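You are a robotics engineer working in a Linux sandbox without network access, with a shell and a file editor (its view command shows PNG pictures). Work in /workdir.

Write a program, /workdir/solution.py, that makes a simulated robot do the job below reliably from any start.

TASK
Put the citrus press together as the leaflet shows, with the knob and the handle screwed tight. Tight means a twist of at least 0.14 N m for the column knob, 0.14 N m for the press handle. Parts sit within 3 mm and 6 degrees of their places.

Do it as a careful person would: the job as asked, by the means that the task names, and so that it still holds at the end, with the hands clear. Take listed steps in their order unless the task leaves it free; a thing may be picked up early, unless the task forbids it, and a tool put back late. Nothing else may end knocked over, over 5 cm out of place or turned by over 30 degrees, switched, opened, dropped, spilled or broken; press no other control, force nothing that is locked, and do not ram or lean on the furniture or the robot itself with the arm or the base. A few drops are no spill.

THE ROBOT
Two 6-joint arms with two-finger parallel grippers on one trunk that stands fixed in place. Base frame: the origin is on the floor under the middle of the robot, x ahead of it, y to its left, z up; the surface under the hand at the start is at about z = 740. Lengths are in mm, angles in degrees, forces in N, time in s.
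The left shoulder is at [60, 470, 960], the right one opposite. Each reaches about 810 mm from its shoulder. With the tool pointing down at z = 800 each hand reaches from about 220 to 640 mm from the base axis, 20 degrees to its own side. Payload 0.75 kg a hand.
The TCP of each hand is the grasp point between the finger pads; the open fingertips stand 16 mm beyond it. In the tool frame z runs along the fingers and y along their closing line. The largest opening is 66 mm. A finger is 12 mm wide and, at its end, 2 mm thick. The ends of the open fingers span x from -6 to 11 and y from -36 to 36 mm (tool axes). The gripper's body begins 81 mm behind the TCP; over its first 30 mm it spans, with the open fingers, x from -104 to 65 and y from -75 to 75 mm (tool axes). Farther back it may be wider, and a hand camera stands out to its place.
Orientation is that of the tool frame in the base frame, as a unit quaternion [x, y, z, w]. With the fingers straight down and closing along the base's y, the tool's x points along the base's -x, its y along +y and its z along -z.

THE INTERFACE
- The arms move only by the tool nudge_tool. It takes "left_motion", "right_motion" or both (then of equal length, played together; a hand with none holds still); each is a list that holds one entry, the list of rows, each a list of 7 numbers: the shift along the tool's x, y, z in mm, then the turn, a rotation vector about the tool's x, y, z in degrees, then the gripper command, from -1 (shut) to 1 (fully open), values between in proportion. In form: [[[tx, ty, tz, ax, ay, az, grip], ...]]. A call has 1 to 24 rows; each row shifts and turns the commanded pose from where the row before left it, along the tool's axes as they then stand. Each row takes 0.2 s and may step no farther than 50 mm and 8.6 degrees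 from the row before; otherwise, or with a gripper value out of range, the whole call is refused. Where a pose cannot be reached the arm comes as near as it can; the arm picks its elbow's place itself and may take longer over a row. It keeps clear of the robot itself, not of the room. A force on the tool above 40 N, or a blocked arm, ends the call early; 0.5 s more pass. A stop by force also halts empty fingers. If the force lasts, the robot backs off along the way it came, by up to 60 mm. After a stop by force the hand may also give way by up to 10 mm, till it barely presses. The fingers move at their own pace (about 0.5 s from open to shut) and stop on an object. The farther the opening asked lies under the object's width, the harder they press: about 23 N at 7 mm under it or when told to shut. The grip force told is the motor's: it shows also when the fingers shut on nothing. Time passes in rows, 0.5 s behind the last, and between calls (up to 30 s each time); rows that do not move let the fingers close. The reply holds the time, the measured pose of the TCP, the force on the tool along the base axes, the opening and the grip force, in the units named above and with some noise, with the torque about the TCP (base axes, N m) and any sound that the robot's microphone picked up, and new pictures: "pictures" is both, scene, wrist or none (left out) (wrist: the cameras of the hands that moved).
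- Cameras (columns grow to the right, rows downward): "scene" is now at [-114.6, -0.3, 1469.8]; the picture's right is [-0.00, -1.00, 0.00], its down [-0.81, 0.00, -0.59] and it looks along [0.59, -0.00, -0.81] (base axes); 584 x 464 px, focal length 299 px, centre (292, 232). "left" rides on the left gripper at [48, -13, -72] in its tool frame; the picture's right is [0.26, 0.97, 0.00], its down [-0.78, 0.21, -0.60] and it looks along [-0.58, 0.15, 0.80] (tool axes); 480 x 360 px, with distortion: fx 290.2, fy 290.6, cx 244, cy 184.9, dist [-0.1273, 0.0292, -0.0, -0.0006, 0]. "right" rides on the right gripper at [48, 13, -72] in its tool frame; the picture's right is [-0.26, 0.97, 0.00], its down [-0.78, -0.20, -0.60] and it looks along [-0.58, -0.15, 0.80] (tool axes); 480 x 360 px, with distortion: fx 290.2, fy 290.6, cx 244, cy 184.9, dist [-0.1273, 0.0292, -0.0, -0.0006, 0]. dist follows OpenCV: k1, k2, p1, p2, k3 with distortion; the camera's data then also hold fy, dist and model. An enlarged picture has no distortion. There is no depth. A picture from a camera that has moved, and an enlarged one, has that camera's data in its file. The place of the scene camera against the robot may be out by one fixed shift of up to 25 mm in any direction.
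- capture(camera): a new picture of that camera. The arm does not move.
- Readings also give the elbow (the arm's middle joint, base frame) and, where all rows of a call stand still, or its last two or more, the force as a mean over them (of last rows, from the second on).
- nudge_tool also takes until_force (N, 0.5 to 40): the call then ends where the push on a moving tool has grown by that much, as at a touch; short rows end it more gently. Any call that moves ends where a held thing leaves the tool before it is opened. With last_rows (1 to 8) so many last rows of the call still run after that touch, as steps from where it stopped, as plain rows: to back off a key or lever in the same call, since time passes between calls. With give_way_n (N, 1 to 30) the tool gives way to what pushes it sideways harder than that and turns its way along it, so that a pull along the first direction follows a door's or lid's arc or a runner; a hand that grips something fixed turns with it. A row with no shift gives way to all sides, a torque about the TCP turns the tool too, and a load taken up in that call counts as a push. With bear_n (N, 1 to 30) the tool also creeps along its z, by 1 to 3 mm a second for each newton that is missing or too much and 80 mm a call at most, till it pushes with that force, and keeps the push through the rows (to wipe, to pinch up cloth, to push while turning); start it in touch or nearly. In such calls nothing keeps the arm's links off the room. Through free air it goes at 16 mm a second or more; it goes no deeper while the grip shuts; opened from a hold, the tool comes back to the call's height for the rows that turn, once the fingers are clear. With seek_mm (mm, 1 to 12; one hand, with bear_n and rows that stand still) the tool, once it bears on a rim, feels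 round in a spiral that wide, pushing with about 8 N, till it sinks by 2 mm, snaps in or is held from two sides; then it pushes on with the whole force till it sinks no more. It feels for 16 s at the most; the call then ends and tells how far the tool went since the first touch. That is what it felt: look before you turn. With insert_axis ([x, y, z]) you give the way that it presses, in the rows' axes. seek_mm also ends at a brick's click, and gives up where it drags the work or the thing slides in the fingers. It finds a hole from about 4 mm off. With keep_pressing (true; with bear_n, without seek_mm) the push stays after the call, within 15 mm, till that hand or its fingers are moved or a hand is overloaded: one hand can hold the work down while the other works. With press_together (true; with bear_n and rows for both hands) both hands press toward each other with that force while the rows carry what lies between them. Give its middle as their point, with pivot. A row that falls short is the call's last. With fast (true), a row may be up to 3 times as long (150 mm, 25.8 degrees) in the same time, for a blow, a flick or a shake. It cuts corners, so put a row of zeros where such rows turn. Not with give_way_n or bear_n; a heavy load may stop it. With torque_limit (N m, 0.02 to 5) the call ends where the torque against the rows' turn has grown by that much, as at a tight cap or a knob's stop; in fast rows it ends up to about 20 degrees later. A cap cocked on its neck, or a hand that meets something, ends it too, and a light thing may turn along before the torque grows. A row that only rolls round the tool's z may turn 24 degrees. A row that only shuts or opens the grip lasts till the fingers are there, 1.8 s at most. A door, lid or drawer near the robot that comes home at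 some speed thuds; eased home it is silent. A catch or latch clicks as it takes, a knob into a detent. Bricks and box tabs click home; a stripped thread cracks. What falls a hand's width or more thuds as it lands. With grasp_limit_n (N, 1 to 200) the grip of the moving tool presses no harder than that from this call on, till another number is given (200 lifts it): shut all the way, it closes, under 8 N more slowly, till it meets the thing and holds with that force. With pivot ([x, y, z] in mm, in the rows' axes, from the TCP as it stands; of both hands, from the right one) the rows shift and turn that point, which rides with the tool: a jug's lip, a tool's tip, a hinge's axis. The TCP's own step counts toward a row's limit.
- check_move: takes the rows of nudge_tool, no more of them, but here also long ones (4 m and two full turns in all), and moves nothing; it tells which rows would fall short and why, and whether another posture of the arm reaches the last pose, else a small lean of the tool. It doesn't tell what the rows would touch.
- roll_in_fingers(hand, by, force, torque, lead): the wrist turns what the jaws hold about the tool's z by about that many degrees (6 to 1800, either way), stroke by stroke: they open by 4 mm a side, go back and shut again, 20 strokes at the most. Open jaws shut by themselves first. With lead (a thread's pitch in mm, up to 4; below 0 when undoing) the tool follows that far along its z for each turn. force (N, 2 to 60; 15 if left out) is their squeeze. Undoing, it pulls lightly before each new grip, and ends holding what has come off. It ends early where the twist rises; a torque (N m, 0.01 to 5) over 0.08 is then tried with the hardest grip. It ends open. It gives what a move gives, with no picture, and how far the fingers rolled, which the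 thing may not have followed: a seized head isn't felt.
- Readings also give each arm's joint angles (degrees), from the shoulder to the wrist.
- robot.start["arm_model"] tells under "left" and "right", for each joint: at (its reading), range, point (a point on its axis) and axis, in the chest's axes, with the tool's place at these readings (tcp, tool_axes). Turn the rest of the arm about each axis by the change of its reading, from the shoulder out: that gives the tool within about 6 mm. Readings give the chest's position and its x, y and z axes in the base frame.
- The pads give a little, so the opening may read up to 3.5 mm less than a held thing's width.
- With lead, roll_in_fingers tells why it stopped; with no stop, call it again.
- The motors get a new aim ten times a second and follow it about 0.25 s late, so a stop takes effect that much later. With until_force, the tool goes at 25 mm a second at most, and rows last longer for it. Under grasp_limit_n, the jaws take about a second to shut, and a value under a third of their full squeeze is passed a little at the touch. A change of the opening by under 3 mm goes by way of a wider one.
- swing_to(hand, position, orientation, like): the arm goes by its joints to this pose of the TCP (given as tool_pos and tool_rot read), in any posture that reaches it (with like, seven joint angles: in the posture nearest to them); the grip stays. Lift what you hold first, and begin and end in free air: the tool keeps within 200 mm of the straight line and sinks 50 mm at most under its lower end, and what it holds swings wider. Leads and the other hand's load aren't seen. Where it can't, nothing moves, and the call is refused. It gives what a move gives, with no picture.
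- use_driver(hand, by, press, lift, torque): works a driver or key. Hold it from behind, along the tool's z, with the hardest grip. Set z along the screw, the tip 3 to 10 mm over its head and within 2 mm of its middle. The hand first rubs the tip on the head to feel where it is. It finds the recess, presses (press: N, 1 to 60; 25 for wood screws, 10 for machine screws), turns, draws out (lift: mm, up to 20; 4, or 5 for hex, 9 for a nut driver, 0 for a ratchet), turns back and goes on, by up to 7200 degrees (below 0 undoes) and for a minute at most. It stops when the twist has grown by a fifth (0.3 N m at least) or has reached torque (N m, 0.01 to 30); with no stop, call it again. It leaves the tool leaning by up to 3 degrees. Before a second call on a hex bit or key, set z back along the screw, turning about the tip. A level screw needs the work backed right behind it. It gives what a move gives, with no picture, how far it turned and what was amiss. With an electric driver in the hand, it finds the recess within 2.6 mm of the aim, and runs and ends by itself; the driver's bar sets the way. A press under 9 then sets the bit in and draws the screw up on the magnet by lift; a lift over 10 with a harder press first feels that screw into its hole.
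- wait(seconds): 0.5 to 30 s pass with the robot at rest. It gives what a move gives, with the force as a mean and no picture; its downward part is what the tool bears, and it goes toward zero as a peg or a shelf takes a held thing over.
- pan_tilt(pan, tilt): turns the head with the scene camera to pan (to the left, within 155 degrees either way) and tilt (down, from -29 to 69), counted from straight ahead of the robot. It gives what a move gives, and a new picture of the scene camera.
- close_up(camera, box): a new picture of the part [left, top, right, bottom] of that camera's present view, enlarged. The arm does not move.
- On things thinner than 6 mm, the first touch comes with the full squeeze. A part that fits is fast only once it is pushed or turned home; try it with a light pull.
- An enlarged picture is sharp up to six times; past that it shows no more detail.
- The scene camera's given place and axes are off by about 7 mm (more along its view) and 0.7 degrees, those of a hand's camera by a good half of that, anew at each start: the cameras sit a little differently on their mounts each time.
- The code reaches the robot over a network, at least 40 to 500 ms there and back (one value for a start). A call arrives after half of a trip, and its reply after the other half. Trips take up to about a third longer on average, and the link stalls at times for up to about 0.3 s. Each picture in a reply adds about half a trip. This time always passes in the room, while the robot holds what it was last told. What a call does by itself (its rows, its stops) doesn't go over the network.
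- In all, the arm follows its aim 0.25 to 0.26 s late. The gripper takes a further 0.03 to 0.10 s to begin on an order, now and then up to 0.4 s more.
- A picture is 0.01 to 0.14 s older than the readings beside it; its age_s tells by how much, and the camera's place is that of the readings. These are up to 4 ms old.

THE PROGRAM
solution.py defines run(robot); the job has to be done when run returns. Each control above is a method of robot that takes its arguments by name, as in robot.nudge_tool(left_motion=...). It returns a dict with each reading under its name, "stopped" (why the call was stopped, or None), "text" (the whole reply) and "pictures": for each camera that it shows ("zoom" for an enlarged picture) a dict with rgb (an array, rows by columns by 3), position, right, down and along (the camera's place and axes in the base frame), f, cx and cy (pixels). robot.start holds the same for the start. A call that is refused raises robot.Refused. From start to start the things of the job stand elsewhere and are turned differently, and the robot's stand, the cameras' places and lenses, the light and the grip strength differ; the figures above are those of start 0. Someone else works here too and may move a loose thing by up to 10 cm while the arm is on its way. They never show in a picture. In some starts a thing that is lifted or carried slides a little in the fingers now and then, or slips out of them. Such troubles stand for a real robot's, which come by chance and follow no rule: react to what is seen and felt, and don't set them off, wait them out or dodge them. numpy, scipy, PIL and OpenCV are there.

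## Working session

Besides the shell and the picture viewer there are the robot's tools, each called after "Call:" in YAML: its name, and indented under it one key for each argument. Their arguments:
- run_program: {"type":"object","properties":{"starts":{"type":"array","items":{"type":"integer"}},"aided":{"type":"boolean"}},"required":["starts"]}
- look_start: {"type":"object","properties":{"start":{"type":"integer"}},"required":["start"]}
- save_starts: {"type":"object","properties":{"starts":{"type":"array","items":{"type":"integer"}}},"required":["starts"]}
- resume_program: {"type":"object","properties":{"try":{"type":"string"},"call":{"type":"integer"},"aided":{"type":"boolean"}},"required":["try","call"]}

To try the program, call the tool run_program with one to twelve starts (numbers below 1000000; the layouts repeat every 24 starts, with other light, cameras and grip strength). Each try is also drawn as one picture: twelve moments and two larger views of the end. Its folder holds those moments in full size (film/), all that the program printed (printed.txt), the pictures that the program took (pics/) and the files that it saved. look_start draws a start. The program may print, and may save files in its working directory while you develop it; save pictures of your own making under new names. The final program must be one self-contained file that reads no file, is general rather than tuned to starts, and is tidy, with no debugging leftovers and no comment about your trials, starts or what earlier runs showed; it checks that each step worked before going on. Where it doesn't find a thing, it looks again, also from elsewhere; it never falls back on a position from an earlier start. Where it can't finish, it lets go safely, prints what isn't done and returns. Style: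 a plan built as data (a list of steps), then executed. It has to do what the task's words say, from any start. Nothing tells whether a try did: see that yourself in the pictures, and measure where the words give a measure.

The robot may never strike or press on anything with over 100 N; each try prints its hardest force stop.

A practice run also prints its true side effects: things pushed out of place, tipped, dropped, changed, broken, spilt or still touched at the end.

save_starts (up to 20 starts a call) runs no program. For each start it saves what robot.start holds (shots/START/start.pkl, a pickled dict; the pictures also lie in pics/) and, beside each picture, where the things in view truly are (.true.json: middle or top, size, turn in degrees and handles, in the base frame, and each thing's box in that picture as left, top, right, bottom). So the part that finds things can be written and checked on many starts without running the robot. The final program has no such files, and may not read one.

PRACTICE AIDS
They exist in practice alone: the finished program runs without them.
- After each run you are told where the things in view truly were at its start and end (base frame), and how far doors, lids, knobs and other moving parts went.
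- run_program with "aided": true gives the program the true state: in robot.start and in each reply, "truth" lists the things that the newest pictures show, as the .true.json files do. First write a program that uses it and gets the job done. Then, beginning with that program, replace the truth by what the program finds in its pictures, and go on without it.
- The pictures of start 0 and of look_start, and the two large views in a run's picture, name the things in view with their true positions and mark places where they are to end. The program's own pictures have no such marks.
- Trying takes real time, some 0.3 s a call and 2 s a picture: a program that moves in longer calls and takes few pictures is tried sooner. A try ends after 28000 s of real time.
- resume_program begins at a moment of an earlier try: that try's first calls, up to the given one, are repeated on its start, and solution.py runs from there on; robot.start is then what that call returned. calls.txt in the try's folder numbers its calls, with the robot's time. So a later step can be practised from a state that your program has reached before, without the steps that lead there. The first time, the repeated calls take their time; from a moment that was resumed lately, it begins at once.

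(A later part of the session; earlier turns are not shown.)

```bash
cd /workdir && cat src/00_head* src/10_chain* src/20_view*
```

```text
"""Put the citrus press together as its leaflet shows.

The program first calibrates cameras and arms against the veins of the table top. It finds
the parts by fitting their shapes to pictures, plans a grip for each, carries it to its place,
guides it home and checks by eye that it sits there. Lengths are in mm, angles in degrees.
"""
import copy
import itertools
from dataclasses import dataclass, replace
from functools import cached_property

import cv2
import numpy as np
from numpy.lib.stride_tricks import sliding_window_view
from scipy.linalg import block_diag
from scipy.signal import fftconvolve
from scipy.spatial import ConvexHull, cKDTree
from scipy.spatial.transform import Rotation

SIDES = ("left", "right")
TABLE = 740.0
CHANCE = np.random.default_rng(0)       # makes a second try differ from the first


class Trouble(Exception):
    """Something did not go as planned."""


# ---------------------------------------------------------------- geometry

def unit(v):
    return v / np.maximum(np.linalg.norm(v, axis=-1, keepdims=True), 1e-12)


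def shift(x=0.0, y=0.0, z=0.0):
    """Pose (4 x 4) of a pure shift; arrays give a stack of poses."""
    x, y, z = np.broadcast_arrays(x, y, z)
    T = np.tile(np.eye(4), x.shape + (1, 1))
    T[..., :3, 3] = np.stack([x, y, z], -1)
    return T


def about(axis, angle):
    """Pose of a turn about axis "x", "y" or "z"; an array gives a stack of poses."""
    a = np.radians(angle)
    i, j = {"x": (1, 2), "y": (2, 0), "z": (0, 1)}[axis]
    T = np.tile(np.eye(4), np.shape(a) + (1, 1))
    T[..., i, i] = T[..., j, j] = np.cos(a)
    T[..., j, i] = np.sin(a)
    T[..., i, j] = -np.sin(a)
    return T


def from_twist(d):
    """Pose from six numbers: a shift and a rotation vector."""
    T = shift(*d[:3])
    T[:3, :3] = cv2.Rodrigues(np.radians(np.asarray(d[3:], float)))[0]
    return T


def to_twist(T):
    turn = Rotation.from_matrix(T[..., :3, :3]).as_rotvec(degrees=True)
    return np.concatenate([T[..., :3, 3], turn], -1)


def from_axes(axes, position):
    T = shift(*position)
    u, _, v = np.linalg.svd(np.transpose(axes))
    T[:3, :3] = u @ v
    return T


def inverse(T):
    return np.linalg.inv(T)


def move(T, points):
    """The points carried by a pose, or by each of a stack of poses."""
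    points = np.asarray(points, float)
    if points.ndim == 1:
        return T[..., :3, :3] @ points + T[..., :3, 3]
    return points @ np.swapaxes(T[..., :3, :3], -1, -2) + T[..., None, :3, 3]


def heading(T):
    return np.degrees(np.arctan2(T[..., 1, 0], T[..., 0, 0]))


def angle_between(a, b):
    return np.degrees(np.arccos(np.clip((unit(a) * unit(b)).sum(-1), -1, 1)))


def wrap(angle, period=360.0):
    return (angle + period / 2) % period - period / 2


# ---------------------------------------------------------------- kinematics

JOINTS = [0, 1, 3, 4, 5, 6]     # the third of the seven angles in a reading is no joint


class Chain:
    """Waist, shoulder, elbow and a three-joint wrist, measured off the robot's arm model."""

    def __init__(self, model, chest):
        points = np.array(model["point"])
        self.limits = np.array(model["range"])[JOINTS]
        self.root = shift(*(points[1] + np.round(chest)))
        self.sign = np.sign(model["axis"][0][2])
        upper = points[3] - points[1]
        self.upper = np.linalg.norm(upper)
        self.bend = angle_between(upper, np.array([0, 0, 1.0])) * np.sign(upper[0]) - model["at"][1]
        self.fore = np.linalg.norm(points[5] - points[3])
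        self.hand = np.linalg.norm(model["tcp"] - points[5])

    def frames(self, q):
        """Poses of the elbow, the wrist and the tool."""
        q = np.moveaxis(np.asarray(q, float), -1, 0)
        elbow = (self.root @ about("z", self.sign * q[0]) @ about("y", q[1] + self.bend)
                 @ shift(z=self.upper) @ about("y", q[2] - self.bend - 90))
        wrist = elbow @ shift(self.fore) @ about("x", self.sign * q[3])
        tool = (wrist @ about("y", q[4]) @ about("x", self.sign * q[5])
                @ shift(self.hand) @ about("y", 90))
        return elbow, wrist, tool

    def tool(self, q):
        return self.frames(q)[2]

    def postures(self, T):
        """Joint angles for both turns of the wrist (last but one axis); NaN beyond reach."""
        T = inverse(self.root) @ T
        wrist = T[..., :3, 3] - self.hand * T[..., :3, 2]
        d = np.linalg.norm(wrist, axis=-1)
        a, b = self.upper, self.fore
        with np.errstate(invalid="ignore"):
            at_shoulder = np.degrees(np.arccos((a * a + d * d - b * b) / (2 * a * d)))
            at_wrist = np.degrees(np.arccos((b * b + d * d - a * a) / (2 * b * d)))
        azimuth = np.degrees(np.arctan2(wrist[..., 1], wrist[..., 0]))
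        rise = np.degrees(np.arcsin(wrist[..., 2] / d))
        shoulder = 90 - rise - at_shoulder - self.bend
        pitch = at_wrist - rise
        M = about("y", -pitch) @ about("z", -azimuth) @ T @ about("y", -90)
        found = []
        for s in (1, -1):
            hand = np.degrees([self.sign * np.arctan2(s * M[..., 1, 0], -s * M[..., 2, 0]),
                               s * np.arccos(np.clip(M[..., 0, 0], -1, 1)),
                               self.sign * np.arctan2(s * M[..., 0, 1], s * M[..., 0, 2])])
            found.append(np.stack([self.sign * azimuth, shoulder, pitch - shoulder + 90, *hand], -1))
        return np.stack(found, -2)

    def solve(self, T, near):
        """The posture for this tool pose that lies nearest to the given one."""
        near = np.asarray(near, float)[..., None, :]
        q = near + wrap(self.postures(T) - near)
        pick = np.nan_to_num(np.abs(q - near).sum(-1)).argmin(-1)
        return np.take_along_axis(q, pick[..., None, None], -2)[..., 0, :]

    def jacobian(self, q):
        """Shift and turn of the tool, in its own axes, for each degree of each joint."""
        return to_twist(inverse(self.tool(q)) @ self.tool(q + 0.01 * np.eye(6))).T / 0.01


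# ---------------------------------------------------------------- pictures

class View:
    """One picture with its lens and the pose of its camera."""

    def __init__(self, picture):
        self.rgb = picture["rgb"]
        self.size = np.array(self.rgb.shape[1::-1])
        self.told = from_axes([picture[k] for k in ("right", "down", "along")], picture["position"])
        self.pose = self.told
        self.focal = np.array([picture["f"], picture.get("fy", picture["f"])])
        self.centre = np.array([picture["cx"], picture["cy"]]) - 0.5
        self.dist = np.array(picture.get("dist", np.zeros(5)), float)
        self.side = None        # the hand that carries the camera, if any
        self.hands = {}         # side -> (joint readings, finger gap) when it was taken
        self.frames = {}        # side -> poses of the elbow, the wrist and the tool then

    @property
    def eye(self):
        return self.pose[:3, 3]

    @cached_property
    def light(self):
        """The picture with its gamma undone, so that a blurred edge stays in its place."""
        return blur((self.rgb / 255.0) ** 2.2, 0.7)

    @cached_property
    def slopes(self):
        """Slopes of the brightness to the right and downward, for each colour."""
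        return [cv2.Sobel(self.light, -1, *order, scale=1 / 8) for order in ((1, 0), (0, 1))]

    def pixels(self, local):
        """Pixels of points given in the camera's own axes."""
        depth = np.maximum(local[..., 2], 1e-3)
        x, y = local[..., 0] / depth, local[..., 1] / depth
        if self.dist.any():
            k1, k2, p1, p2, _ = self.dist
            r2 = np.minimum(x * x + y * y, 2.0)
            gain = 1 + k1 * r2 + k2 * r2 * r2 + 2 * (p1 * y + p2 * x)
            x, y = gain * x + p2 * r2, gain * y + p1 * r2
        return np.stack([x, y], -1) * self.focal + self.centre

    def project(self, points):
        return self.pixels((np.asarray(points, float) - self.eye) @ self.pose[:3, :3])

    def inside(self, pixels, border=2):
        within = (pixels >= border) & (pixels < self.size - 1 - border)
        return within[..., 0] & within[..., 1]

    def sample(self, image, pixels):
        pixels = np.asarray(pixels, np.float32)
        return cv2.remap(image, pixels[..., 0], pixels[..., 1], cv2.INTER_LINEAR,
                         borderMode=cv2.BORDER_REPLICATE)

    def on_level(self, pixel, z):
        """The point at height z that an undistorted picture shows at this pixel."""
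        return meet_level(self.pose, np.append((pixel - self.centre) / self.focal, 1), z)


def meet_level(camera, rays, z):
    """Where rays, given in a camera's axes, meet the level z."""
    d = rays @ camera[:3, :3].T
    return camera[:3, 3] + d * (z - camera[2, 3]) / d[..., 2:]


def log_colour(rgb):
    return np.log(rgb.astype(np.float32) + 6)


def chroma(colour):
    return colour[..., :2] - colour[..., 1:]


def blur(image, sigma):
    return cv2.GaussianBlur(np.asarray(image, np.float32), (0, 0), sigma)


# ---------------------------------------------------------------- calibration

WORK_AREA = ((190, 790), (-600, 690))       # x and y range that the arms can serve


class TableMap:
    """The veins of the table top as the scene camera sees them, laid out flat."""

    def __init__(self, views, step):
        self.step, self.camera = step, views[0].pose
        x, y = np.meshgrid(*[np.arange(*span, step) for span in WORK_AREA], indexing="ij")
        self.grid = np.stack([x, y, np.full(x.shape, TABLE)], -1)
        colour, seen = np.zeros(self.grid.shape, np.float32), np.zeros(x.shape, bool)
        for view in views:
            flat, shown = self.flatten(view)
            both = shown & seen
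            if both.any():
                flat += np.median(colour[both] - flat[both], axis=0)
            colour[shown & ~seen] = flat[shown & ~seen]
            seen |= shown
        self.veins, self.bare = self.find_veins(colour, seen, seen)

    def flatten(self, view):
        local = (self.grid - view.eye) @ view.pose[:3, :3]
        pixels = view.pixels(local)
        shown = view.inside(pixels) & (local[..., 2] > 30)
        if view.side:
            shown &= np.linalg.norm(local, axis=-1) < min(600, 3.5 * (view.eye[2] - TABLE))
        return view.sample(blur(log_colour(view.rgb), self.step / 3), pixels), shown

    def find_veins(self, colour, shown, likely):
        """Fine contrast of the cells that have the table's colour, and which cells those are."""
        light = colour.mean(-1)
        top = colour[likely & (light >= np.percentile(light[likely], 55))]
        top = np.median(top, axis=0)
        bare = shown & (np.abs(chroma(colour - top)).max(-1) < 0.12) & (light > top.mean() - 0.6)
        bare = cv2.erode(bare.astype(np.uint8), np.ones((int(8 / self.step),) * 2)).astype(np.float32)
        fine, broad = (blur(light * bare, s / self.step) / (blur(bare, s / self.step) + 1e-6)
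                       for s in (self.step, 7.5))
        return np.clip((fine - broad) * bare, -0.08, 0.08), bare

    def match(self, view, patch, search, tolerance):
        """Rays of a hand picture and of the scene camera to the same veins, with their weights."""
        colour, shown = self.flatten(view)
        likely = shown & (self.bare > 0)
        if likely.sum() < 400:
            return None
        veins, bare = self.find_veins(colour, shown, likely)
        half, reach = int(patch / 2 / self.step), int(search / self.step)
        marks, masks = (sliding_window_view(image, (2 * half + 1,) * 2)[::half, ::half] for image in (veins, bare))
        rich = (masks.mean((2, 3)) > 0.6) & (marks.std((2, 3)) > 0.004)
        if rich.sum() < 10:
            return None
        marks, masks = marks[rich][:, ::-1, ::-1], masks[rich][:, ::-1, ::-1]
        near = sliding_window_view(np.pad(self.veins, reach), (2 * (half + reach) + 1,) * 2)[::half, ::half][rich]
        power = fftconvolve(near * near, masks, "valid", (1, 2)).clip(0) + 1e-3
        likes = fftconvolve(near, marks, "valid", (1, 2)) / np.sqrt(power * (marks ** 2).sum((1, 2), keepdims=True))
        found = []
        for like, here in zip(likes, self.grid[tuple(half * (np.argwhere(rich).T + 1))]):
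            a, b = np.unravel_index(like.argmax(), like.shape)
            if like[a, b] < 0.6 or min(a, b) == 0 or max(a, b) == 2 * reach:
                continue
            w = like[a - 1:a + 2, b - 1:b + 2]
            mixed = (w[0, 2] + w[2, 0] - w[0, 0] - w[2, 2]) / 4
            sharp = np.array([[2 * w[1, 1] - w[0, 1] - w[2, 1], mixed], [mixed, 2 * w[1, 1] - w[1, 0] - w[1, 2]]])
            if np.linalg.eigvalsh(sharp)[0] > 0.01:
                peak = np.linalg.solve(sharp, [w[2, 1] - w[0, 1], w[1, 2] - w[1, 0]]) / 2 + [a, b] - reach
                weight = np.linalg.cholesky(sharp / (1.1 - like[a, b])).T / self.step
                found.append((here, here + [*peak * self.step, 0], weight))
        if len(found) < 10:
            return None
        here, there, weight = map(np.array, zip(*found))
        _, agree = cv2.findHomography(here[:, :2], there[:, :2], cv2.RANSAC, tolerance)
        agree = agree.ravel() > 0
        if agree.sum() < 10:
            return None
        return move(inverse(view.pose), here[agree]), move(inverse(self.camera), there[agree]), weight[agree]


def robust_step(residuals, x, spread, scale):
    """Solve the linearised problem, with outliers weighted down and x held to zero by its spread."""
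    r = residuals(x)
    J = np.array([residuals(x + d) - r for d in 0.01 * np.eye(len(x))]) / 0.01
    prior, step = np.diag((0.5 / spread) ** 2), np.zeros(len(x))
    for width in np.geomspace(8 * scale, scale, 10):
        weighted = J / (1 + ((r + step @ J) / width) ** 2)
        step = -np.linalg.solve(weighted @ J.T + prior, weighted @ r + prior @ x)
    return x + step


class Calibration:
    """Errors of the scene camera's pose and, for each arm, of its joint readings, its camera and its foot."""

    SPREAD = np.array([20] * 3 + [1] * 3 + 2 * ([2.5] * 6 + [3.5, 3.5, 6] + [0.4] * 3 + [3, 3, 1.5] + [0.3] * 2))

    def __init__(self, start):
        self.told_chains, self.told_mounts = {}, {}
        for side in SIDES:
            model = start["arm_model"][side]
            self.told_chains[side] = Chain(model, start["chest position"])
            tool = from_axes(model["tool_axes"], model["tcp"] + np.round(start["chest position"]))
            self.told_mounts[side] = inverse(tool) @ View(start["pictures"][side]).told
        self.assume(np.zeros(len(self.SPREAD)))

    def assume(self, errors):
        self.errors, self.scene = errors, from_twist(errors[:6])
        self.offsets, self.mounts, self.chains = {}, {}, {}
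        for side, own in zip(SIDES, errors[6:].reshape(2, -1)):
            self.offsets[side] = own[:6]
            self.mounts[side] = self.told_mounts[side] @ from_twist(own[6:12])
            self.chains[side] = copy.copy(self.told_chains[side])
            self.chains[side].root = self.told_chains[side].root @ from_twist([*own[12:], 0])

    def camera(self, view):
        if view.side is None:
            return view.told @ self.scene
        return self.chains[view.side].tool(view.hands[view.side][0] + self.offsets[view.side]) @ self.mounts[view.side]

    def place(self, view):
        """Note in a view where its camera and the arms truly were."""
        view.pose = self.camera(view)
        view.frames = {side: self.chains[side].frames(view.hands[side][0] + self.offsets[side]) for side in SIDES}
        return view

    def adjust(self, scene, looks):
        """Make the hand pictures agree with the scene pictures on where the veins lie."""
        for step, patch, search, tolerance in ((3, 66, 75, 7), (1.5, 42, 12, 3), (1.5, 36, 5, 1.5)):
            for view in scene + looks:
                self.place(view)
            table = TableMap(scene, step)
            pairs = [(view, table.match(view, patch, search, tolerance)) for view in looks]
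            pairs = [(view, rays) for view, rays in pairs if rays]

            def gaps(view, rays):
                here = meet_level(self.camera(view), rays[0], TABLE)
                there = meet_level(self.camera(scene[0]), rays[1], TABLE)
                return np.einsum("nij,nj->ni", rays[2], (here - there)[:, :2])

            def residuals(errors):
                self.assume(errors)
                return np.concatenate([gaps(*pair).ravel() for pair in pairs])

            for scale in (2.0, 0.5, 0.25) if pairs else ():
                self.assume(robust_step(residuals, self.errors, self.SPREAD, scale))
        for view in scene + looks:
            self.place(view)
        good = [view.side for view, rays in pairs if np.median(np.abs(gaps(view, rays))) < 0.3]
        return {side: good.count(side) for side in SIDES}
```

```bash
cd /workdir && cat src/30_shape* src/35_parts* src/40_fit*
```

```text
# ---------------------------------------------------------------- shapes

def lathe(profile, x=0.0, sides=40):
    """A solid of revolution as a stack of rings; the profile lists (radius, height)."""
    a = np.linspace(0, 2 * np.pi, sides, endpoint=False)
    return np.array([np.c_[x + r * np.cos(a), r * np.sin(a), np.full(sides, z)] for r, z in profile])


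def tube(inner, outer, z, x=0.0):
    seam = ((inner + outer) / 2, z[0])
    return lathe([seam, (outer, z[0]), (outer, z[1]), (inner, z[1]), (inner, z[0]), seam], x)


def loft(*sections):
    """A solid through rectangles (x0, x1, y0, y1, z), listed with rising z."""
    rings = [[(x0, y0, z), (x1, y0, z), (x1, y1, z), (x0, y1, z)] for x0, x1, y0, y1, z in sections]
    return capped(np.array(rings, float))


def box(x, y, z):
    return loft((*x, *y, z[0]), (*x, *y, z[1]))


def capped(rings):
    ends = np.broadcast_to(rings[[0, -1]].mean(1, keepdims=True), (2,) + rings.shape[1:])
    return np.concatenate([ends[:1], rings, ends[1:]])


def slab(corners, z):
    """A plate whose corners (x, y, radius) are rounded."""
    corners = np.array(corners, float)
    side = np.diff(corners[:, :2], axis=0, append=corners[:1, :2])
    out = np.arctan2(-side[:, 0], side[:, 1])
    outline = []
    for (x, y, radius), a, b in zip(corners, np.roll(out, 1), out):
        half = (b - a) % (2 * np.pi) / 2
        centre = np.array([x, y]) - radius / np.cos(half) * np.array([np.cos(a + half), np.sin(a + half)])
        outline += [centre + radius * np.array([np.cos(t), np.sin(t)]) for t in np.linspace(a, a + 2 * half, 7)]
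    return capped(np.array([[(x, y, height) for x, y in outline] for height in z]))


def coil(radius, wire, course):
    """A wound wire; course lists (turns, height) along it."""
    turns = np.arange(0, course[-1][0] + 1e-6, 1 / 16)
    a, b = 2 * np.pi * turns[:, None], np.linspace(0, 2 * np.pi, 12, endpoint=False)
    r = radius + wire * np.cos(b)
    z = np.interp(turns, *np.transpose(course))[:, None] - wire * np.sin(b)
    return capped(np.stack([r * np.cos(a), r * np.sin(a), z], -1))


class Mesh:
    """Faces and edges of a union of solids, each given as a stack of rings."""

    def __init__(self, solids, spacing=4.0):
        self.spacing = spacing
        faces, ends, normals, source = [], [], [], []
        for index, rings in enumerate(solids):
            a, d = rings[:-1], rings[1:]
            b, c = np.roll(a, -1, 1), np.roll(d, -1, 1)
            normal = unit(np.cross(c - a, d - b))
            faces += [np.stack(corners, -2).reshape(-1, 3, 3) for corners in ((a, b, c), (a, c, d))]
            for pair, beside in (((a[1:], b[1:]), (normal[:-1], normal[1:])),
                                 ((a, d), (normal, np.roll(normal, 1, 1)))):
                ends.append(np.stack(pair, -2).reshape(-1, 2, 3))
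                normals.append(np.stack(beside, -2).reshape(-1, 2, 3))
                source += [index] * len(ends[-1])
        faces = np.concatenate(faces)
        normal = np.cross(faces[:, 1] - faces[:, 0], faces[:, 2] - faces[:, 0])
        real = np.linalg.norm(normal, axis=1) > 1e-6
        self.faces, self.face_normals = faces[real], normal[real]
        ends, normals = np.concatenate(ends), np.concatenate(normals)
        real = normals.any(-1).all(-1)
        self.ends, self.normals, self.source = ends[real], normals[real], np.array(source)[real]
        self.sharp = (self.normals[:, 0] * self.normals[:, 1]).sum(1) < np.cos(np.radians(38))
        corners = self.faces.reshape(-1, 3)
        self.middle = (corners.min(0) + corners.max(0)) / 2
        self.radius = np.linalg.norm(corners - self.middle, axis=1).max()
        self.hull = corners[ConvexHull(corners).vertices]

    @cached_property
    def skin(self):
        """Points spread over the surface and along its edges."""
        rng = np.random.default_rng(0)
        area = np.linalg.norm(self.face_normals, axis=1) / 2
        count = int(6 * area.sum() / self.spacing ** 2)
        spread = np.einsum("nk,nkj->nj", rng.dirichlet([0.7] * 3, count),
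                           rng.choice(self.faces, count, p=area / area.sum()))
        points = np.concatenate([self.faces.reshape(-1, 3), spread])
        return points[np.unique(np.round(points / self.spacing), axis=0, return_index=True)[1]]

    def resting(self, tilt=0, way=0):
        """The pose in which it lies on the level z = 0, tipped toward one side, with its middle over the origin."""
        pose = about("y", tilt) @ about("z", -way) @ shift(*-self.middle)
        return shift(z=-move(pose, self.hull)[:, 2].min()) @ pose

    def hides(self, eye, points, slack=1.0):
        """Which points lie behind the mesh, seen from the eye (all in the mesh's axes)."""
        rays = points - eye
        length = np.linalg.norm(rays, axis=1)
        hidden = np.zeros(len(points), bool)
        near = np.linalg.norm(np.cross(rays, self.middle - eye), axis=1) < self.radius * length
        front = ((eye - self.faces[:, 0]) * self.face_normals).sum(1) > 1e-3
        if near.any() and front.any():
            basis = np.linalg.inv(np.swapaxes(self.faces[front] - eye, 1, 2)).astype(np.float32)
            a, b, c = (basis[:, k] @ rays[near].T.astype(np.float32) for k in range(3))
            behind = a + b + c > 1 + slack / length[near]
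            hidden[near] = (behind & (np.minimum(np.minimum(a, b), c) > 0)).any(0)
        return hidden

    def contour(self, view, seen, count):
        """Points on the outline and the sharp edges, with their directions; seen is the pose in the camera's axes."""
        eye = inverse(seen)[:3, 3]
        facing = np.einsum("nkj,nj->nk", self.normals, eye - self.ends[:, 0]) > 0
        outline = facing[:, 0] != facing[:, 1]
        index = np.flatnonzero(outline | (self.sharp & facing.all(1)))
        ends = move(seen, self.ends[index])
        pixels = view.pixels(ends)
        length = np.linalg.norm(pixels[:, 1] - pixels[:, 0], axis=1) * (ends[..., 2] > 10).all(1)
        length *= (pixels.max(1) > 0).all(1) & (pixels.min(1) < view.size).all(1)
        run = np.concatenate([[0], np.cumsum(length)])
        marks = np.arange(1, run[-1], max(2.5, run[-1] / count))
        k = np.searchsorted(run, marks) - 1
        index, part = index[k], ((marks - run[k]) / length[k])[:, None]
        along = self.ends[index, 1] - self.ends[index, 0]
        points = self.ends[index, 0] + part * along
        shown = ~self.hides(eye, points + 0.05 * self.normals[index].sum(1))
        return points[shown], unit(along[shown]), self.source[index[shown]], outline[index[shown]]

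    def silhouette(self, view, pose):
        local = move(inverse(view.pose) @ pose, self.faces)
        front = ((move(inverse(pose), view.eye) - self.faces[:, 0]) * self.face_normals).sum(1) > 0
        mask = np.zeros(view.size[::-1], np.uint8)
        for face in np.round(view.pixels(local[front & (local[..., 2] > 10).all(1)]) * 8).astype(np.int32):
            cv2.fillConvexPoly(mask, face, 1, shift=3)
        return mask > 0


# ---------------------------------------------------------------- the press, the things round it and the arms

SPAN = 95.0         # from the column's axis to that of the cup, the ring and the dome
COLUMN_TOP, STUD = 256.0, 12.0


def rod(radius, z, x=0.0):
    return lathe([(0, z[0]), (radius, z[0]), (radius, z[1]), (0, z[1])], x)


def hub(radius, height):
    """A round sleeve and its square hole."""
    return [rod(radius, (0, height)), box((-9.35, 9.35), (-9.35, 9.35), (-0.02, height + 0.02))]


def stud(z, x=0.0):
    return lathe([(0, z), (3.8, z), (3.8, z + STUD - 1.4), (2.6, z + STUD), (0, z + STUD)], x, 16)


SHAPES = {name: Mesh(solids) for name, solids in {
    "base": [slab([(-36.4, -49.4, 24), (156.4, -74.4, 39), (156.4, 74.4, 39), (-36.4, 49.4, 24)], (0.5, 15)),
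             box((-8.8, 8.8), (-8.8, 8.8), (15, COLUMN_TOP)), stud(COLUMN_TOP),
             lathe([(30.5, 14.9), (33.2, 14.9), (32.6, 17.5), (29.55, 17.5), (27.8, 14.9), (30.5, 14.9)], SPAN)],
    "sleeve": hub(18, 90),
    "cup": [lathe([(0, 0), (26, 0), (29, 56), (28.4, 56), (25.4, 0.8), (0, 0.8)])],
    "bracket": [*hub(21, 28), tube(40, 48, (0, 10), SPAN), box((17, 50), (-10.8, 10.8), (0.02, 9.8))],
    "funnel": [lathe([(5, 0), (6, 0), (6, 9.6), (37, 23.8), (38.6, 35.8), (46, 35.8), (46, 52), (45.6, 52),
                      (45.6, 36.2), (38.1, 36.2), (36.5, 24), (5, 10), (5, 0)])],
    "strainer": [lathe([(0, 0), (41.7, 0), (41.7, 1), (24.2, 1), (23.2, 12), (19.3, 23), (12.8, 34), (5.4, 40.8),
                        (0, 43)])],
    "spring": [coil(16.1, 1.6, [(0, 1.7), (1, 3.5), (8.5, 70), (9.5, 73.4)])],
    "head": [*hub(21, 44), box((17, 107.8), (-11, 11), (30.5, 43.6)), stud(43.6, 85),
             lathe([(0, 0), (40, 0), (37.5, 10), (31.7, 19), (22.4, 27), (12, 31.5), (0, 33)], SPAN)],
    "knob": [lathe([(0, 0), (11.8, 0), (11.8, 14), (15, 14), (16, 15.4), (16, 26.6), (14.8, 28.4), (0, 28.4)])],
    "handle": [lathe([(0, 0), (8.8, 0), (9.1, 12), (7.6, 20.5), (12.3, 40.5), (13.4, 85), (13, 90), (11.3, 93.6),
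                      (7.5, 96.5), (0, 98)])],
    "drying ring": [tube(40.4, 49, (0, 40))],
    "peg board": [box((-64.5, 64.5), (-35, 35), (0, 11.5)), rod(3.4, (11.5, 20), -35), rod(3.4, (11.5, 20), 35)],
}.items()}
SHAPES["leaflet"] = Mesh([move(about("y", 29), solid) for solid in (
    box((0, 2), (-210, 210), (0, 302)),
    *[box((-0.1, 1), (y, y + 100), (z, z + 132.5)) for y in np.arange(-201, 101, 100.6) for z in (7, 140)])], 7)


def finger(sign):
    """One finger of two struts; y counts from the face of its tip."""
    sections = [((-22, -18), (20, 24), (7, 27), -63), ((-27.3, -18), (21, 28.5), (6.5, 27), -57),
                ((-26, -16), (15, 27), (5.8, 26.5), -50), ((-20.5, -11.5), (9.5, 18.5), (4.5, 24), -38),
                ((-7.6, 2), (2, 12), (1.3, 8), -4.5), ((-1.5, 3.5), (3.5, 8.5), (-0.5, 1.5), 15)]
    struts = [loft(*[(*xs[k], *sorted(sign * np.array(y)), z) for *xs, y, z in sections]) for k in (0, 1)]
    return Mesh([*struts, box((-20, 20), sorted((7 * sign, 27 * sign)), (-79, -60))], 5)


FINGERS = {sign: finger(sign) for sign in (1, -1)}
PALM = Mesh([box((-19, 19), (-75, 75), (-100, -79)), box((-32, 32), (-60, 60), (-104, -100)),
             box((-40, 13), (-19, 19), (-137, -88)), box((-66, -40), (-13, 13), (-137, -118)),
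             loft((-102, -96, -24, 24, -96), (-111, -61, -24, 24, -114), (-115, -63, -24, 24, -122),
                  (-80, -70, -24, 24, -142)),
             box((19, 65), (-26, 26), (-97, -73)),
             lathe([(0, -235), (38, -215), (38, -137), (0, -137)], sides=12)], 12)
FOREARM = Mesh([move(about("y", 90), lathe([(0, -30), (40, -20), (40, 40), (24, 60), (24, 160), (38, 190),
                                            (38, 300), (0, 300)], sides=10))], 18)


def arm_pieces(frames, gap):
    """Meshes and poses of an arm's fingers, palm and forearm."""
    elbow, _, tool = frames
    return [*[(FINGERS[sign], tool @ shift(y=sign * gap / 2)) for sign in (1, -1)], (PALM, tool), (FOREARM, elbow)]


# ---------------------------------------------------------------- fitting shapes to pictures

class Edges:
    """A shape's contour points in one view, and the picture's edges found beside them."""

    def __init__(self, view, camera, mesh, pose, screens, reach, count):
        self.seen = inverse(camera) @ pose
        points, along, source, outline = mesh.contour(view, self.seen, count)
        pixels = view.pixels(move(self.seen, points))
        shown = view.inside(pixels, 4)
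        for screen, where in screens:
            back = inverse(where)
            shown[shown] = ~screen.hides(move(back, camera[:3, 3]), move(back @ pose, points[shown]))
        self.view, self.total = view, len(points)
        self.points, self.pixels = points[shown], pixels[shown]
        self.source, self.outline = source[shown], outline[shown]
        self.along = unit(view.pixels(move(self.seen, self.points + 0.1 * along[shown])) - self.pixels)
        self.across = self.along[:, ::-1] * [1, -1]
        self.steps = np.arange(-reach - 1.5, reach + 1.6, 0.5)
        self.strength = np.zeros((len(self.points), len(self.steps)))
        self.found = self.strength + self.steps
        if len(self.points):
            self.search()

    def search(self):
        line = self.pixels[:, None] + self.steps[:, None] * self.across[:, None]
        slope = [sum(self.view.sample(image, line + d * self.along[:, None]) for d in (-1, 0, 1)) / 3
                 for image in self.view.slopes]
        cross, beside = (np.linalg.norm(np.einsum("knsc,nk->nsc", slope, v), axis=-1)
                         for v in (self.across, self.along))
        before, after = np.roll(cross, 1, 1), np.roll(cross, -1, 1)
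        peak = (cross > before) & (cross >= after) & (cross > 2 * beside) & self.view.inside(line)
        peak[:, [0, -1]] = False
        faint = 0.07 * self.view.sample(self.view.light, line).mean(-1) + 0.002
        self.strength = peak * cross ** 2 / (cross ** 2 + faint ** 2)
        self.found += peak * 0.25 * (after - before) / np.maximum(2 * cross - before - after, 1e-9)

    def offsets(self, local):
        """How far the points, given in the camera's axes, have come from where they were sampled."""
        return ((self.view.pixels(local) - self.pixels) * self.across).sum(-1)

    def pull(self, offsets, width):
        """Each point's distance to the edges near it, and the trust that this deserves."""
        gap = self.found - offsets[:, None]
        vote = self.strength ** 2 * np.exp(-0.5 * (gap / width) ** 2)
        total = vote.sum(1)
        return (vote * gap).sum(1) / (total + 1e-9), total / (total + 0.15)

    def support(self, width=1.0):
        """For each point, how clearly the picture has an edge right there."""
        return (self.strength * np.exp(-0.5 * (self.found / width) ** 2)).max(1)


@dataclass(eq=False)
class Thing:
    """A shape and its pose: in the base frame, or in the tool frame of the arm that holds it."""

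    name: str
    pose: np.ndarray
    holder: str = None
    score: float = 0.0      # how well the pictures bore it out when it was found

    @property
    def mesh(self):
        return SHAPES[self.name]

    def frame(self, view):
        return np.eye(4) if self.holder is None else view.frames[self.holder][2]

    def where(self, view):
        return self.frame(view) @ self.pose


def screens(view, things):
    """Meshes and poses of all that may hide something in this view."""
    found = [(thing.mesh, thing.where(view)) for thing in things]
    for side, frames in view.frames.items():
        found += arm_pieces(frames, view.hands[side][1])[:2 if side == view.side else 4]
    return found


def doubt(pose, aside, up, lean, turn):
    """How far a pose may be off, sideways and upward in the room, as a matrix that gives twists."""
    return np.kron(np.eye(2), pose[:3, :3].T) @ np.diag([aside, aside, up, lean, lean, turn])


def fit(doubts, views, others=(), reaches=(8, 4, 2), count=400):
    """Move things, each as far as its doubt allows, till their contours lie on the pictures' edges.

    Each camera may give a little too, so that what one picture shows side by side is measured
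    more finely than the calibration would allow. Returns each thing's edges in each view.
    """
    things = list(doubts)
    cameras = [view.pose for view in views]
    give = [np.diag([1.0] * 3 + [0.15] * 3 if view.side else [1.0] * 3 + [0.03] * 3) for view in views]
    prior = 4 * np.linalg.inv(block_diag(*[d @ d.T for d in [*doubts.values(), *give]]))
    anchors = inverse(np.array([thing.pose for thing in things] + cameras))
    probes = np.array([from_twist(d) for d in 0.01 * np.eye(6)])

    def find_edges(reach):
        return {(i, j): Edges(view, cameras[j], thing.mesh, thing.where(view),
                              screens(view, {*things, *others} - {thing}), reach, count)
                for i, thing in enumerate(things) for j, view in enumerate(views)}

    for reach in reaches:
        found = {key: edges for key, edges in find_edges(reach).items() if len(edges.points)}
        for width in np.geomspace(0.7 * reach, max(0.6, 0.2 * reach), 5):
            known = prior.copy()
            drive = -prior @ to_twist(anchors @ [*[thing.pose for thing in things], *cameras]).ravel()
            for (i, j), edges in found.items():
                seen = inverse(cameras[j]) @ things[i].where(views[j])
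                offsets = edges.offsets(move(np.concatenate([[seen], seen @ probes, inverse(probes) @ seen]), edges.points))
                gap, trust = edges.pull(offsets[0], width)
                slope = (offsets[1:] - offsets[0]) / 0.01
                weighted = slope * trust / (0.7 + 0.5 * width) ** 2
                index = np.r_[6 * i + np.arange(6), 6 * (len(things) + j) + np.arange(6)]
                known[np.ix_(index, index)] += weighted @ slope.T
                drive[index] += weighted @ gap
            steps = [from_twist(step) for step in np.linalg.solve(known, drive).reshape(-1, 6)]
            for thing, step in zip(things, steps):
                thing.pose = thing.pose @ step
            cameras = [camera @ step for camera, step in zip(cameras, steps[len(things):])]
    found = find_edges(reaches[-1])
    return {thing: [found[i, j] for j in range(len(views))] for i, thing in enumerate(things)}
```

```bash
cd /workdir && cat src/45_find* src/50_rig*
```

```text
# ---------------------------------------------------------------- finding things

# Ranges of lightness, red against green and green against blue, all relative to the table's colour.
PAINTS = {
    "green": [((-3, 0.2), (-2, -0.25), (-0.1, 0.4))],
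    "black": [((-5, -0.8), (-0.15, 0.15), (-0.25, 0.15))],
    "brown": [((-3, -0.5), (0.28, 1), (0, 0.7))],
    "wood": [((-1.5, 0.3), (0.08, 0.36), (0.17, 0.55))],
    "steel": [((-2, 1), (-0.2, 0.06), (-0.4, -0.035)), ((-2, -0.4), (-0.2, 0.08), (-0.4, 0.08))],
    "paper": [((-5, 1), (-2, 0.08), (-0.4, 0.4))],
}


@dataclass
class Looks:
    """How a thing shows: its paints (main one first), the ways in which it may lie and its headings when upright."""

    paints: tuple
    rests: tuple = ((0, 0),)        # tilt, and toward which of its sides
    headings: range = range(1)


LOOKS = {
    "leaflet": Looks(("paper",), headings=range(-24, 25, 3)),
    "base": Looks(("green",), headings=range(0, 360, 5)),
    "peg board": Looks(("wood",), headings=range(0, 180, 6)),
    "drying ring": Looks(("wood", "brown", "steel")),
    "handle": Looks(("brown",), ((0, 0), (89, 0))),
    "bracket": Looks(("green",), ((0, 0), (171.6, 180)), range(0, 360, 6)),
    "head": Looks(("green", "steel"), ((0, 0), (128, 96), (128, -96)), range(0, 360, 6)),
    "sleeve": Looks(("black",), ((0, 0), (90, 0)), range(0, 90, 15)),
    "funnel": Looks(("steel",), ((0, 0), (37, 0), (180, 0))),
    "strainer": Looks(("steel",), ((0, 0), (131, 0))),
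    "cup": Looks(("steel",), ((0, 0), (87, 0), (180, 0))),
    "spring": Looks(("steel",), ((0, 0), (90, 0)), range(0, 360, 45)),
    "knob": Looks(("black",), ((0, 0), (73, 0), (180, 0))),
}
PLATES = {"peg board": 11.5, "base": 15.5}      # things that others may stand on, and their heights
FUNNEL_IN_RING = shift(z=4.2)


class Outline:
    """The convex outline of some points, seen from above."""

    def __init__(self, points):
        self.sides = ConvexHull(points[:, :2]).equations

    def margin(self, points):
        return -(points[..., :2] @ self.sides[:, :2].T + self.sides[:, 2]).max(-1)

    def spots(self, step, margin=0):
        x, y = np.meshgrid(*[np.arange(*span, step) for span in WORK_AREA])
        spots = np.stack([x.ravel(), y.ravel(), np.full(x.size, TABLE)], -1)
        return spots[self.margin(spots) > margin]


def table_outline(views):
    table = TableMap(views, 4)
    _, patches = cv2.connectedComponents(cv2.morphologyEx(np.uint8(table.bare), cv2.MORPH_OPEN, np.ones((5, 5))))
    return Outline(table.grid[patches == 1 + np.bincount(patches.ravel())[1:].argmax()])


def grow(mask, by):
    return cv2.dilate(np.uint8(mask), np.ones((2 * by + 1,) * 2)) > 0


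def along_sight(pose, mesh, eye, level):
    """The pose slid along the line of sight till the shape stands on a level."""
    toward_eye = eye - move(pose, mesh.middle)
    return shift(*toward_eye / toward_eye[2] * (level - move(pose, mesh.hull)[:, 2].min())) @ pose


def likeness(edges):
    """How well pictures bear out a contour, from 0 to 1."""
    support = np.concatenate([e.support() for e in edges])
    return support.sum() / (len(support) + 0.15 * sum(e.total - len(e.points) for e in edges) + 5)


class Clues:
    """Where a wide picture of the table shows each paint, and edges of each direction."""

    WAYS = 8

    def __init__(self, view, table):
        self.view, self.silhouettes = view, {}
        self.scale = np.linalg.norm(view.eye - view.on_level(view.centre, TABLE)) / view.focal[0]
        self.spots = table.spots(3 * self.scale)
        colour, pixels = blur(log_colour(view.rgb), 0.8), view.project(self.spots)
        top = self.pick(colour, pixels[view.inside(pixels)])
        colour -= np.median(top[top.mean(1) >= np.median(top.mean(1))], axis=0)
        traits = np.dstack([colour.mean(-1), chroma(colour)])
        self.paints = {name: np.any([((traits > low) & (traits < high)).all(-1) for low, high in np.swapaxes(ranges, 1, 2)], 0)
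                       for name, ranges in PAINTS.items()}
        ways = np.pi * np.arange(self.WAYS) / self.WAYS
        slope = np.array([np.linalg.norm(np.cos(a) * view.slopes[0] + np.sin(a) * view.slopes[1], axis=-1) for a in ways])
        strength = slope ** 2 / (slope ** 2 + (0.07 * view.light.mean(-1) + 0.002) ** 2)
        strength *= slope > 2.5 * np.roll(slope, self.WAYS // 2, 0)
        self.edges = np.array([blur(cv2.dilate(image, np.ones((3, 3))), 1.2) for image in strength])

    def pick(self, image, pixels, *first):
        column, row = np.moveaxis(np.clip(pixels + 0.5, 0, self.view.size - 1).astype(int), -1, 0)
        return image[(*first, row, column)]

    def paint(self, name):
        return np.any([self.paints[paint] for paint in LOOKS[name].paints], 0)

    def taken(self, name, known):
        """The pixels that the arms and the known things account for, unless the thing sought shows before them."""
        masks = [np.pad(np.zeros(self.view.size[::-1] - 2, bool), 1, constant_values=True)]
        for thing, (mesh, pose) in itertools.zip_longest(known, screens(self.view, known)):
            key = id(mesh), pose.tobytes()
            if key not in self.silhouettes:
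                self.silhouettes[key] = grow(mesh.silhouette(self.view, pose), 1)
            masks.append(self.silhouettes[key])
            if thing and thing.name in ("leaflet", *PLATES):
                foreign = self.paints[LOOKS[name].paints[0]] & ~self.paint(thing.name)
                masks[-1] = masks[-1] & ~grow(~grow(~foreign, int(5 / self.scale)), int(9 / self.scale))
        return np.any(masks, 0)

    def guesses(self, name, rest, known, most=4):
        """The likeliest poses of a thing that lies on the table in a given way, with their scores."""
        view, mesh, taken = self.view, SHAPES[name], self.taken(name, known)
        main = blur(self.paints[LOOKS[name].paints[0]] & ~taken, 0.5 * mesh.radius / self.scale)
        paint, edges = np.where(taken, 0.35, self.paint(name)), np.where(taken, 0.3, self.edges)
        lying = mesh.resting(*rest)
        middles = view.project(self.spots + move(lying, mesh.middle))
        spots = self.spots[view.inside(middles) & (self.pick(main, middles) > 0.05)]
        body = mesh.skin[np.random.default_rng(0).choice(len(mesh.skin), 32)]
        found = []
        for pose in about("z", np.array(LOOKS[name].headings if rest[0] == 0 else range(0, 360, 10))) @ lying:
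            tint = self.pick(paint, view.project(spots[:, None] + move(pose, body))).mean(1)
            near, tint = spots[tint > 0.4], tint[tint > 0.4]
            tiles = np.round(near / (70 * self.scale)) @ [1, 100, 0]
            for tile in (tiles == number for number in np.unique(tiles)):
                placed = shift(*near[tile].mean(0)) @ pose
                points, along, _, _ = mesh.contour(view, inverse(view.pose) @ placed, 120)
                right, down = (view.project(move(placed, points + 0.1 * along)) - view.project(move(placed, points))).T
                ways = np.round(np.arctan2(right, -down) * self.WAYS / np.pi).astype(int) % self.WAYS
                score = self.pick(edges, view.project(near[tile, None] + move(pose, points)), ways).sum(1) / (len(points) + 1)
                score += 0.5 * np.minimum(tint[tile], 0.8)
                found.append((score.max(), shift(*near[tile][score.argmax()]) @ pose))
        best = []
        for score, pose in sorted(found, key=lambda guess: -guess[0]):
            if len(best) < most and all(np.abs(move(pose - kept, body)).mean() > 0.08 * mesh.radius for _, kept in best):
                best.append((score, pose))
        return best

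    def shows(self, thing):
        return self.view.inside(self.view.project(move(thing.pose, thing.mesh.skin[::5])), 4).mean()

    def examine(self, thing, known):
        """Fit a thing that lies still to the picture, and tell how well the picture then bears it out."""
        level = move(thing.pose, thing.mesh.hull)[:, 2].min()
        free = doubt(thing.pose, 4 * self.scale, 0.3, 0.3 if thing.pose[2, 2] > 0.99 else 4, 8)
        edges = fit({thing: free}, [self.view], known, (6, 3, 2), 250)[thing]
        thing.pose = along_sight(thing.pose, thing.mesh, self.view.eye, level)
        tints = self.paint(thing.name)[thing.mesh.silhouette(self.view, thing.pose) & ~self.taken(thing.name, known)]
        return likeness(edges) * self.shows(thing) ** 0.5 * min(1, (tints.sum() + 10) / (0.7 * len(tints) + 25))


def footings(name, pose, eye, known):
    """The poses, on the table or on a plate, that a picture from this eye cannot tell from the given one."""
    mesh, found = SHAPES[name], [pose]
    for plate in known:
        if plate.name in PLATES:
            outline = Outline(move(plate.pose, plate.mesh.hull))
            if outline.margin(move(pose, mesh.middle)) > 0:
                found = found[1:]
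            raised = along_sight(pose, mesh, eye, TABLE + PLATES[plate.name])
            if outline.margin(move(raised, mesh.middle)) > -3:
                found.append(raised)
    return found


def examine(thing, clues, known):
    return max(clues, key=lambda c: c.shows(thing)).examine(thing, known)


def find(name, clues, known):
    """The thing in the pose that best explains one of the pictures."""
    tried = [Thing(name, None)]

    def consider(pose, sources):
        tried.append(Thing(name, pose))
        tried[-1].score = examine(tried[-1], sources, known)

    for ring in known:
        if (name, ring.name) == ("funnel", "drying ring"):
            consider(ring.pose @ FUNNEL_IN_RING, clues)
    for rest in LOOKS[name].rests:
        if max(thing.score for thing in tried) > 0.7:
            break
        guesses = [(score, pose, c) for c in clues for score, pose in c.guesses(name, rest, known)]
        for _, guess, source in sorted(guesses, key=lambda guess: -guess[0])[:4]:
            for pose in footings(name, guess, source.view.eye, known):
                consider(pose, [c for c in clues if np.allclose(c.view.eye, source.view.eye, atol=1)])
    return max(tried, key=lambda thing: thing.score)


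def find_all(names, clues, known):
    """Add to the known things those that the pictures show, the clear cases first."""
    for enough in (0.52, 0.38):
        for name in names:
            if name not in known:
                thing = find(name, clues, list(known.values()))
                if thing.score > enough:
                    known[name] = thing


# ---------------------------------------------------------------- the robot

OPEN, SHUT = 66.0, 0.8      # the widest gap of the fingers, and that under which they hold nothing
PARK = np.array([-25.0, -28, 110, 0, 97, -5])       # out of the scene camera's view of the table
BENT = 13.0                                         # a wrist counts as bent from this angle on


def joint_way(a, b):
    """Postures on the way from one to another; where the wrist goes through straight, nothing else moves."""
    if a[4] * b[4] < 0:
        middle = a + (b - a) * a[4] / (a[4] - b[4])
        before, after = (middle + np.eye(6)[4] * np.sign(end[4]) * BENT for end in (a, b))
        return [*joint_way(a, before), *joint_way(after, b)]
    return list(np.linspace(a, b, int(np.abs(b - a).max() / 3) + 2))


class Arm:
    """One arm, led joint by joint so that the sag and the friction of its soft joints cancel."""

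    SAG = np.array([0, 0.16, 0.085, 0.8, 0.36, 2.0])        # degrees for each N m of weight
    PLAY = np.array([0.15, 0.61, 0.34, 0.10, 0.12, 0.12])   # degrees that friction holds back
    PLAY_GAIN = np.array([0, 0.075, 0, 0, 0, 0])            # more of that for each N m

    def __init__(self, rig, side):
        self.rig, self.side, self.told_chain = rig, side, rig.calibration.told_chains[side]
        self.read(rig.robot.start)
        self.aim = self.reading.copy()
        self.opening = OPEN
        self.learnt = np.zeros((2, 6))      # further lag when a joint turns forward, and back
        self.tried = []                     # postures from which the hand has gone for the present part

    def read(self, reply):
        """Take the joint readings, sharpened by the reading of the tool's pose."""
        told = shift(*reply[f"{self.side}_tool_pos"])
        told[:3, :3] = Rotation.from_quat(reply[f"{self.side}_tool_rot"]).as_matrix()
        q = np.array(reply[f"{self.side}_joint angles"])[JOINTS]
        J = self.told_chain.jacobian(q)
        self.reading = q + np.linalg.solve(J.T @ J + np.eye(6), J.T @ to_twist(inverse(self.told_chain.tool(q)) @ told))
        self.gap, self.torque = reply[f"{self.side}_finger_gap"], reply[f"{self.side}_ft_torque"]

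    @property
    def chain(self):
        return self.rig.calibration.chains[self.side]

    @property
    def offsets(self):
        return self.rig.calibration.offsets[self.side]

    @property
    def joints(self):
        return self.reading + self.offsets

    @property
    def pose(self):
        return self.chain.tool(self.joints)

    def lag(self, q, way):
        """By how much the joints stay off their aim; way is 1, -1 or, at rest, 0 for each."""
        elbow, wrist, tool = self.chain.frames(q + np.eye(7, 6) * 0.01)
        energy = 9.81e-3 * (0.81 * elbow[:, 2, 3] + 0.58 * wrist[:, 2, 3] + 0.85 * move(tool, [-19, 0, -91])[:, 2])
        weight = (energy[:6] - energy[6]) / np.radians(0.01)
        learnt = ((1 + way) * self.learnt[0] + (1 - way) * self.learnt[1]) / 2
        return learnt - self.SAG * weight - way * (self.PLAY + self.PLAY_GAIN * np.abs(weight))

    def aim_for(self, q, way):
        return q - self.offsets - self.lag(q, way)

    def swing(self, q):
        """Go through free air, joint by joint."""
        aim = self.aim_for(q, np.clip(q - self.joints, -1, 1))
        goal = self.told_chain.tool(aim)
        self.send("swing_to", aim, hand=self.side, position=goal[:3, 3].tolist(), like=np.insert(aim, 2, 0).tolist(),
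                  orientation=Rotation.from_matrix(goal[:3, :3]).as_quat().tolist())

    def send(self, control, aim, **arguments):
        reply = self.rig.call(control, **arguments)
        self.aim = aim
        if reply["stopped"] or "out of reach" in reply["text"]:
            self.aim = self.reading
            raise Trouble(f"the {self.side} arm stopped: {reply['stopped'] or 'out of reach'}")

    def play(self, aims, **options):
        """Send one row for each aim, or more where the step is long."""
        steps = [self.aim]
        for aim in aims:
            poses = self.told_chain.tool(np.linspace(steps[-1], aim, 9))
            longest = 8 * np.linalg.norm(to_twist(inverse(poses[:-1]) @ poses[1:]).reshape(-1, 2, 3), axis=-1).max(0)
            count = int(max(*longest / [40, 7.5], np.abs(aim - steps[-1]).max() / 10)) + 1
            steps += list(np.linspace(steps[-1], aim, count + 1)[1:])
        poses = self.told_chain.tool(steps)
        rows = [[*row, 2 * self.opening / OPEN - 1] for row in to_twist(inverse(poses[:-1]) @ poses[1:]).tolist()]
        for batch in np.array_split(np.arange(len(rows)), (len(rows) + 23) // 24):
            self.send("nudge_tool", steps[batch[-1] + 1], **options,
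                      **{f"{self.side}_motion": [[rows[k] for k in batch]]})

    def follow(self, path, learn=True, strained=False):
        """Go along a path of joint angles, one for each row, and come to rest, as a rule without strain."""
        start = self.joints
        ways = [np.zeros(6)]
        for step in np.diff([start, *path], axis=0):
            ways.append(np.clip(ways[-1] + step / 0.06, -1, 1))
        self.play([self.aim_for(start, 0.8 * ways[1]), *map(self.aim_for, path, ways[1:]),
                   *[self.aim_for(path[-1], ways[-1])] * 2, self.aim_for(path[-1], ways[-1 if strained else 0])])
        if learn:
            miss = np.clip(self.joints - path[-1], -0.5, 0.5)
            self.learnt += 0.25 * miss * [ways[-1] > 0.9, ways[-1] < -0.9]

    def travel(self, postures):
        """Go through free air from posture to posture; rows cannot lead through a straight wrist, so there it swings."""
        path = [q for leg in itertools.pairwise([self.joints, *postures]) for q in joint_way(*leg)]
        for count, (_, run) in enumerate(itertools.groupby(path, lambda q: q[4] > 0)):
            run = list(run)
            if count:
                self.swing(run[0])
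            self.play([self.aim_for(q, np.zeros(6)) for q in run[1 - len(run) % 2::2]])
        self.swing(postures[-1])

    def line(self, goal, stride=10.0):
        """Joint angles along the straight way to a tool pose, about stride mm apart."""
        twist = to_twist(inverse(self.pose) @ goal)
        count = int(max(np.linalg.norm(twist[:3]) / stride, np.linalg.norm(twist[3:]) / 5)) + 1
        path = [self.joints]
        for part in np.linspace(0, 1, count + 1)[1:]:
            path.append(self.chain.solve(self.pose @ from_twist(part * twist), path[-1]))
        if not np.isfinite(path).all():
            raise Trouble(f"the {self.side} arm cannot reach")
        return path[1:]

    def reach(self, goal, stride=10.0, within=0.6):
        """Go straight to a tool pose in free air and settle there."""
        for _ in range(4):
            self.follow(self.line(goal, stride))
            miss = to_twist(inverse(goal) @ self.pose)
            if np.linalg.norm(miss[:3]) < within and np.linalg.norm(miss[3:]) < within:
                break

    def relax(self):
        """Aim at where the arm stands, so that it presses on nothing."""
        self.play([self.aim_for(self.joints, np.zeros(6))])

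    def fingers(self, opening, force=200):
        self.opening = float(np.clip(opening, 0, OPEN))
        self.play([self.aim], grasp_limit_n=force)


class Rig:
    """The two arms and the three cameras."""

    def __init__(self, robot):
        self.robot, self.settled = robot, False
        self.calibration = Calibration(robot.start)
        self.arms = {side: Arm(self, side) for side in SIDES}
        self.lenses = {camera: View(picture) for camera, picture in robot.start["pictures"].items()}

    def call(self, control, **arguments):
        try:
            reply = getattr(self.robot, control)(**arguments)
        except self.robot.Refused as refusal:
            raise Trouble(f"{control} was refused: {refusal}") from None
        if "left_tool_pos" in reply:
            self.settled = control == "wait"
            for arm in self.arms.values():
                arm.read(reply)
        return reply

    def placed(self, view, camera):
        """The view with the arms' state noted and its camera's true pose."""
        view.side = camera if camera in SIDES else None
        view.hands = {side: (arm.reading, arm.gap) for side, arm in self.arms.items()}
        return self.calibration.place(view)

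    def look(self, camera, point=None, span=None):
        """A new picture: the whole view, or one about span mm high round a point."""
        if not self.settled:
            self.call("wait", seconds=0.5)
        if point is None:
            picture = self.call("capture", camera=camera)["pictures"][camera]
        else:
            lens = self.placed(self.lenses[camera], camera)
            half = span * lens.focal[1] / np.linalg.norm(point - lens.eye) / lens.size[1] / 2
            half = np.clip(half, 1 / 12, 1 / 2) * lens.size
            middle = np.clip(lens.project(point), half, lens.size - half)
            picture = self.call("close_up", camera=camera, box=[*middle - half, *middle + half])["pictures"]["zoom"]
        return self.placed(View(picture), camera)

    def aim_head(self):
        self.lenses["scene"] = View(self.call("pan_tilt", pan=0, tilt=49)["pictures"]["scene"])

    def eye(self, camera):
        return self.placed(self.lenses[camera], camera).eye

    def survey(self):
        return [self.look("scene", np.array([425, y, TABLE]), 480) for y in (410, 50, -310)]
```

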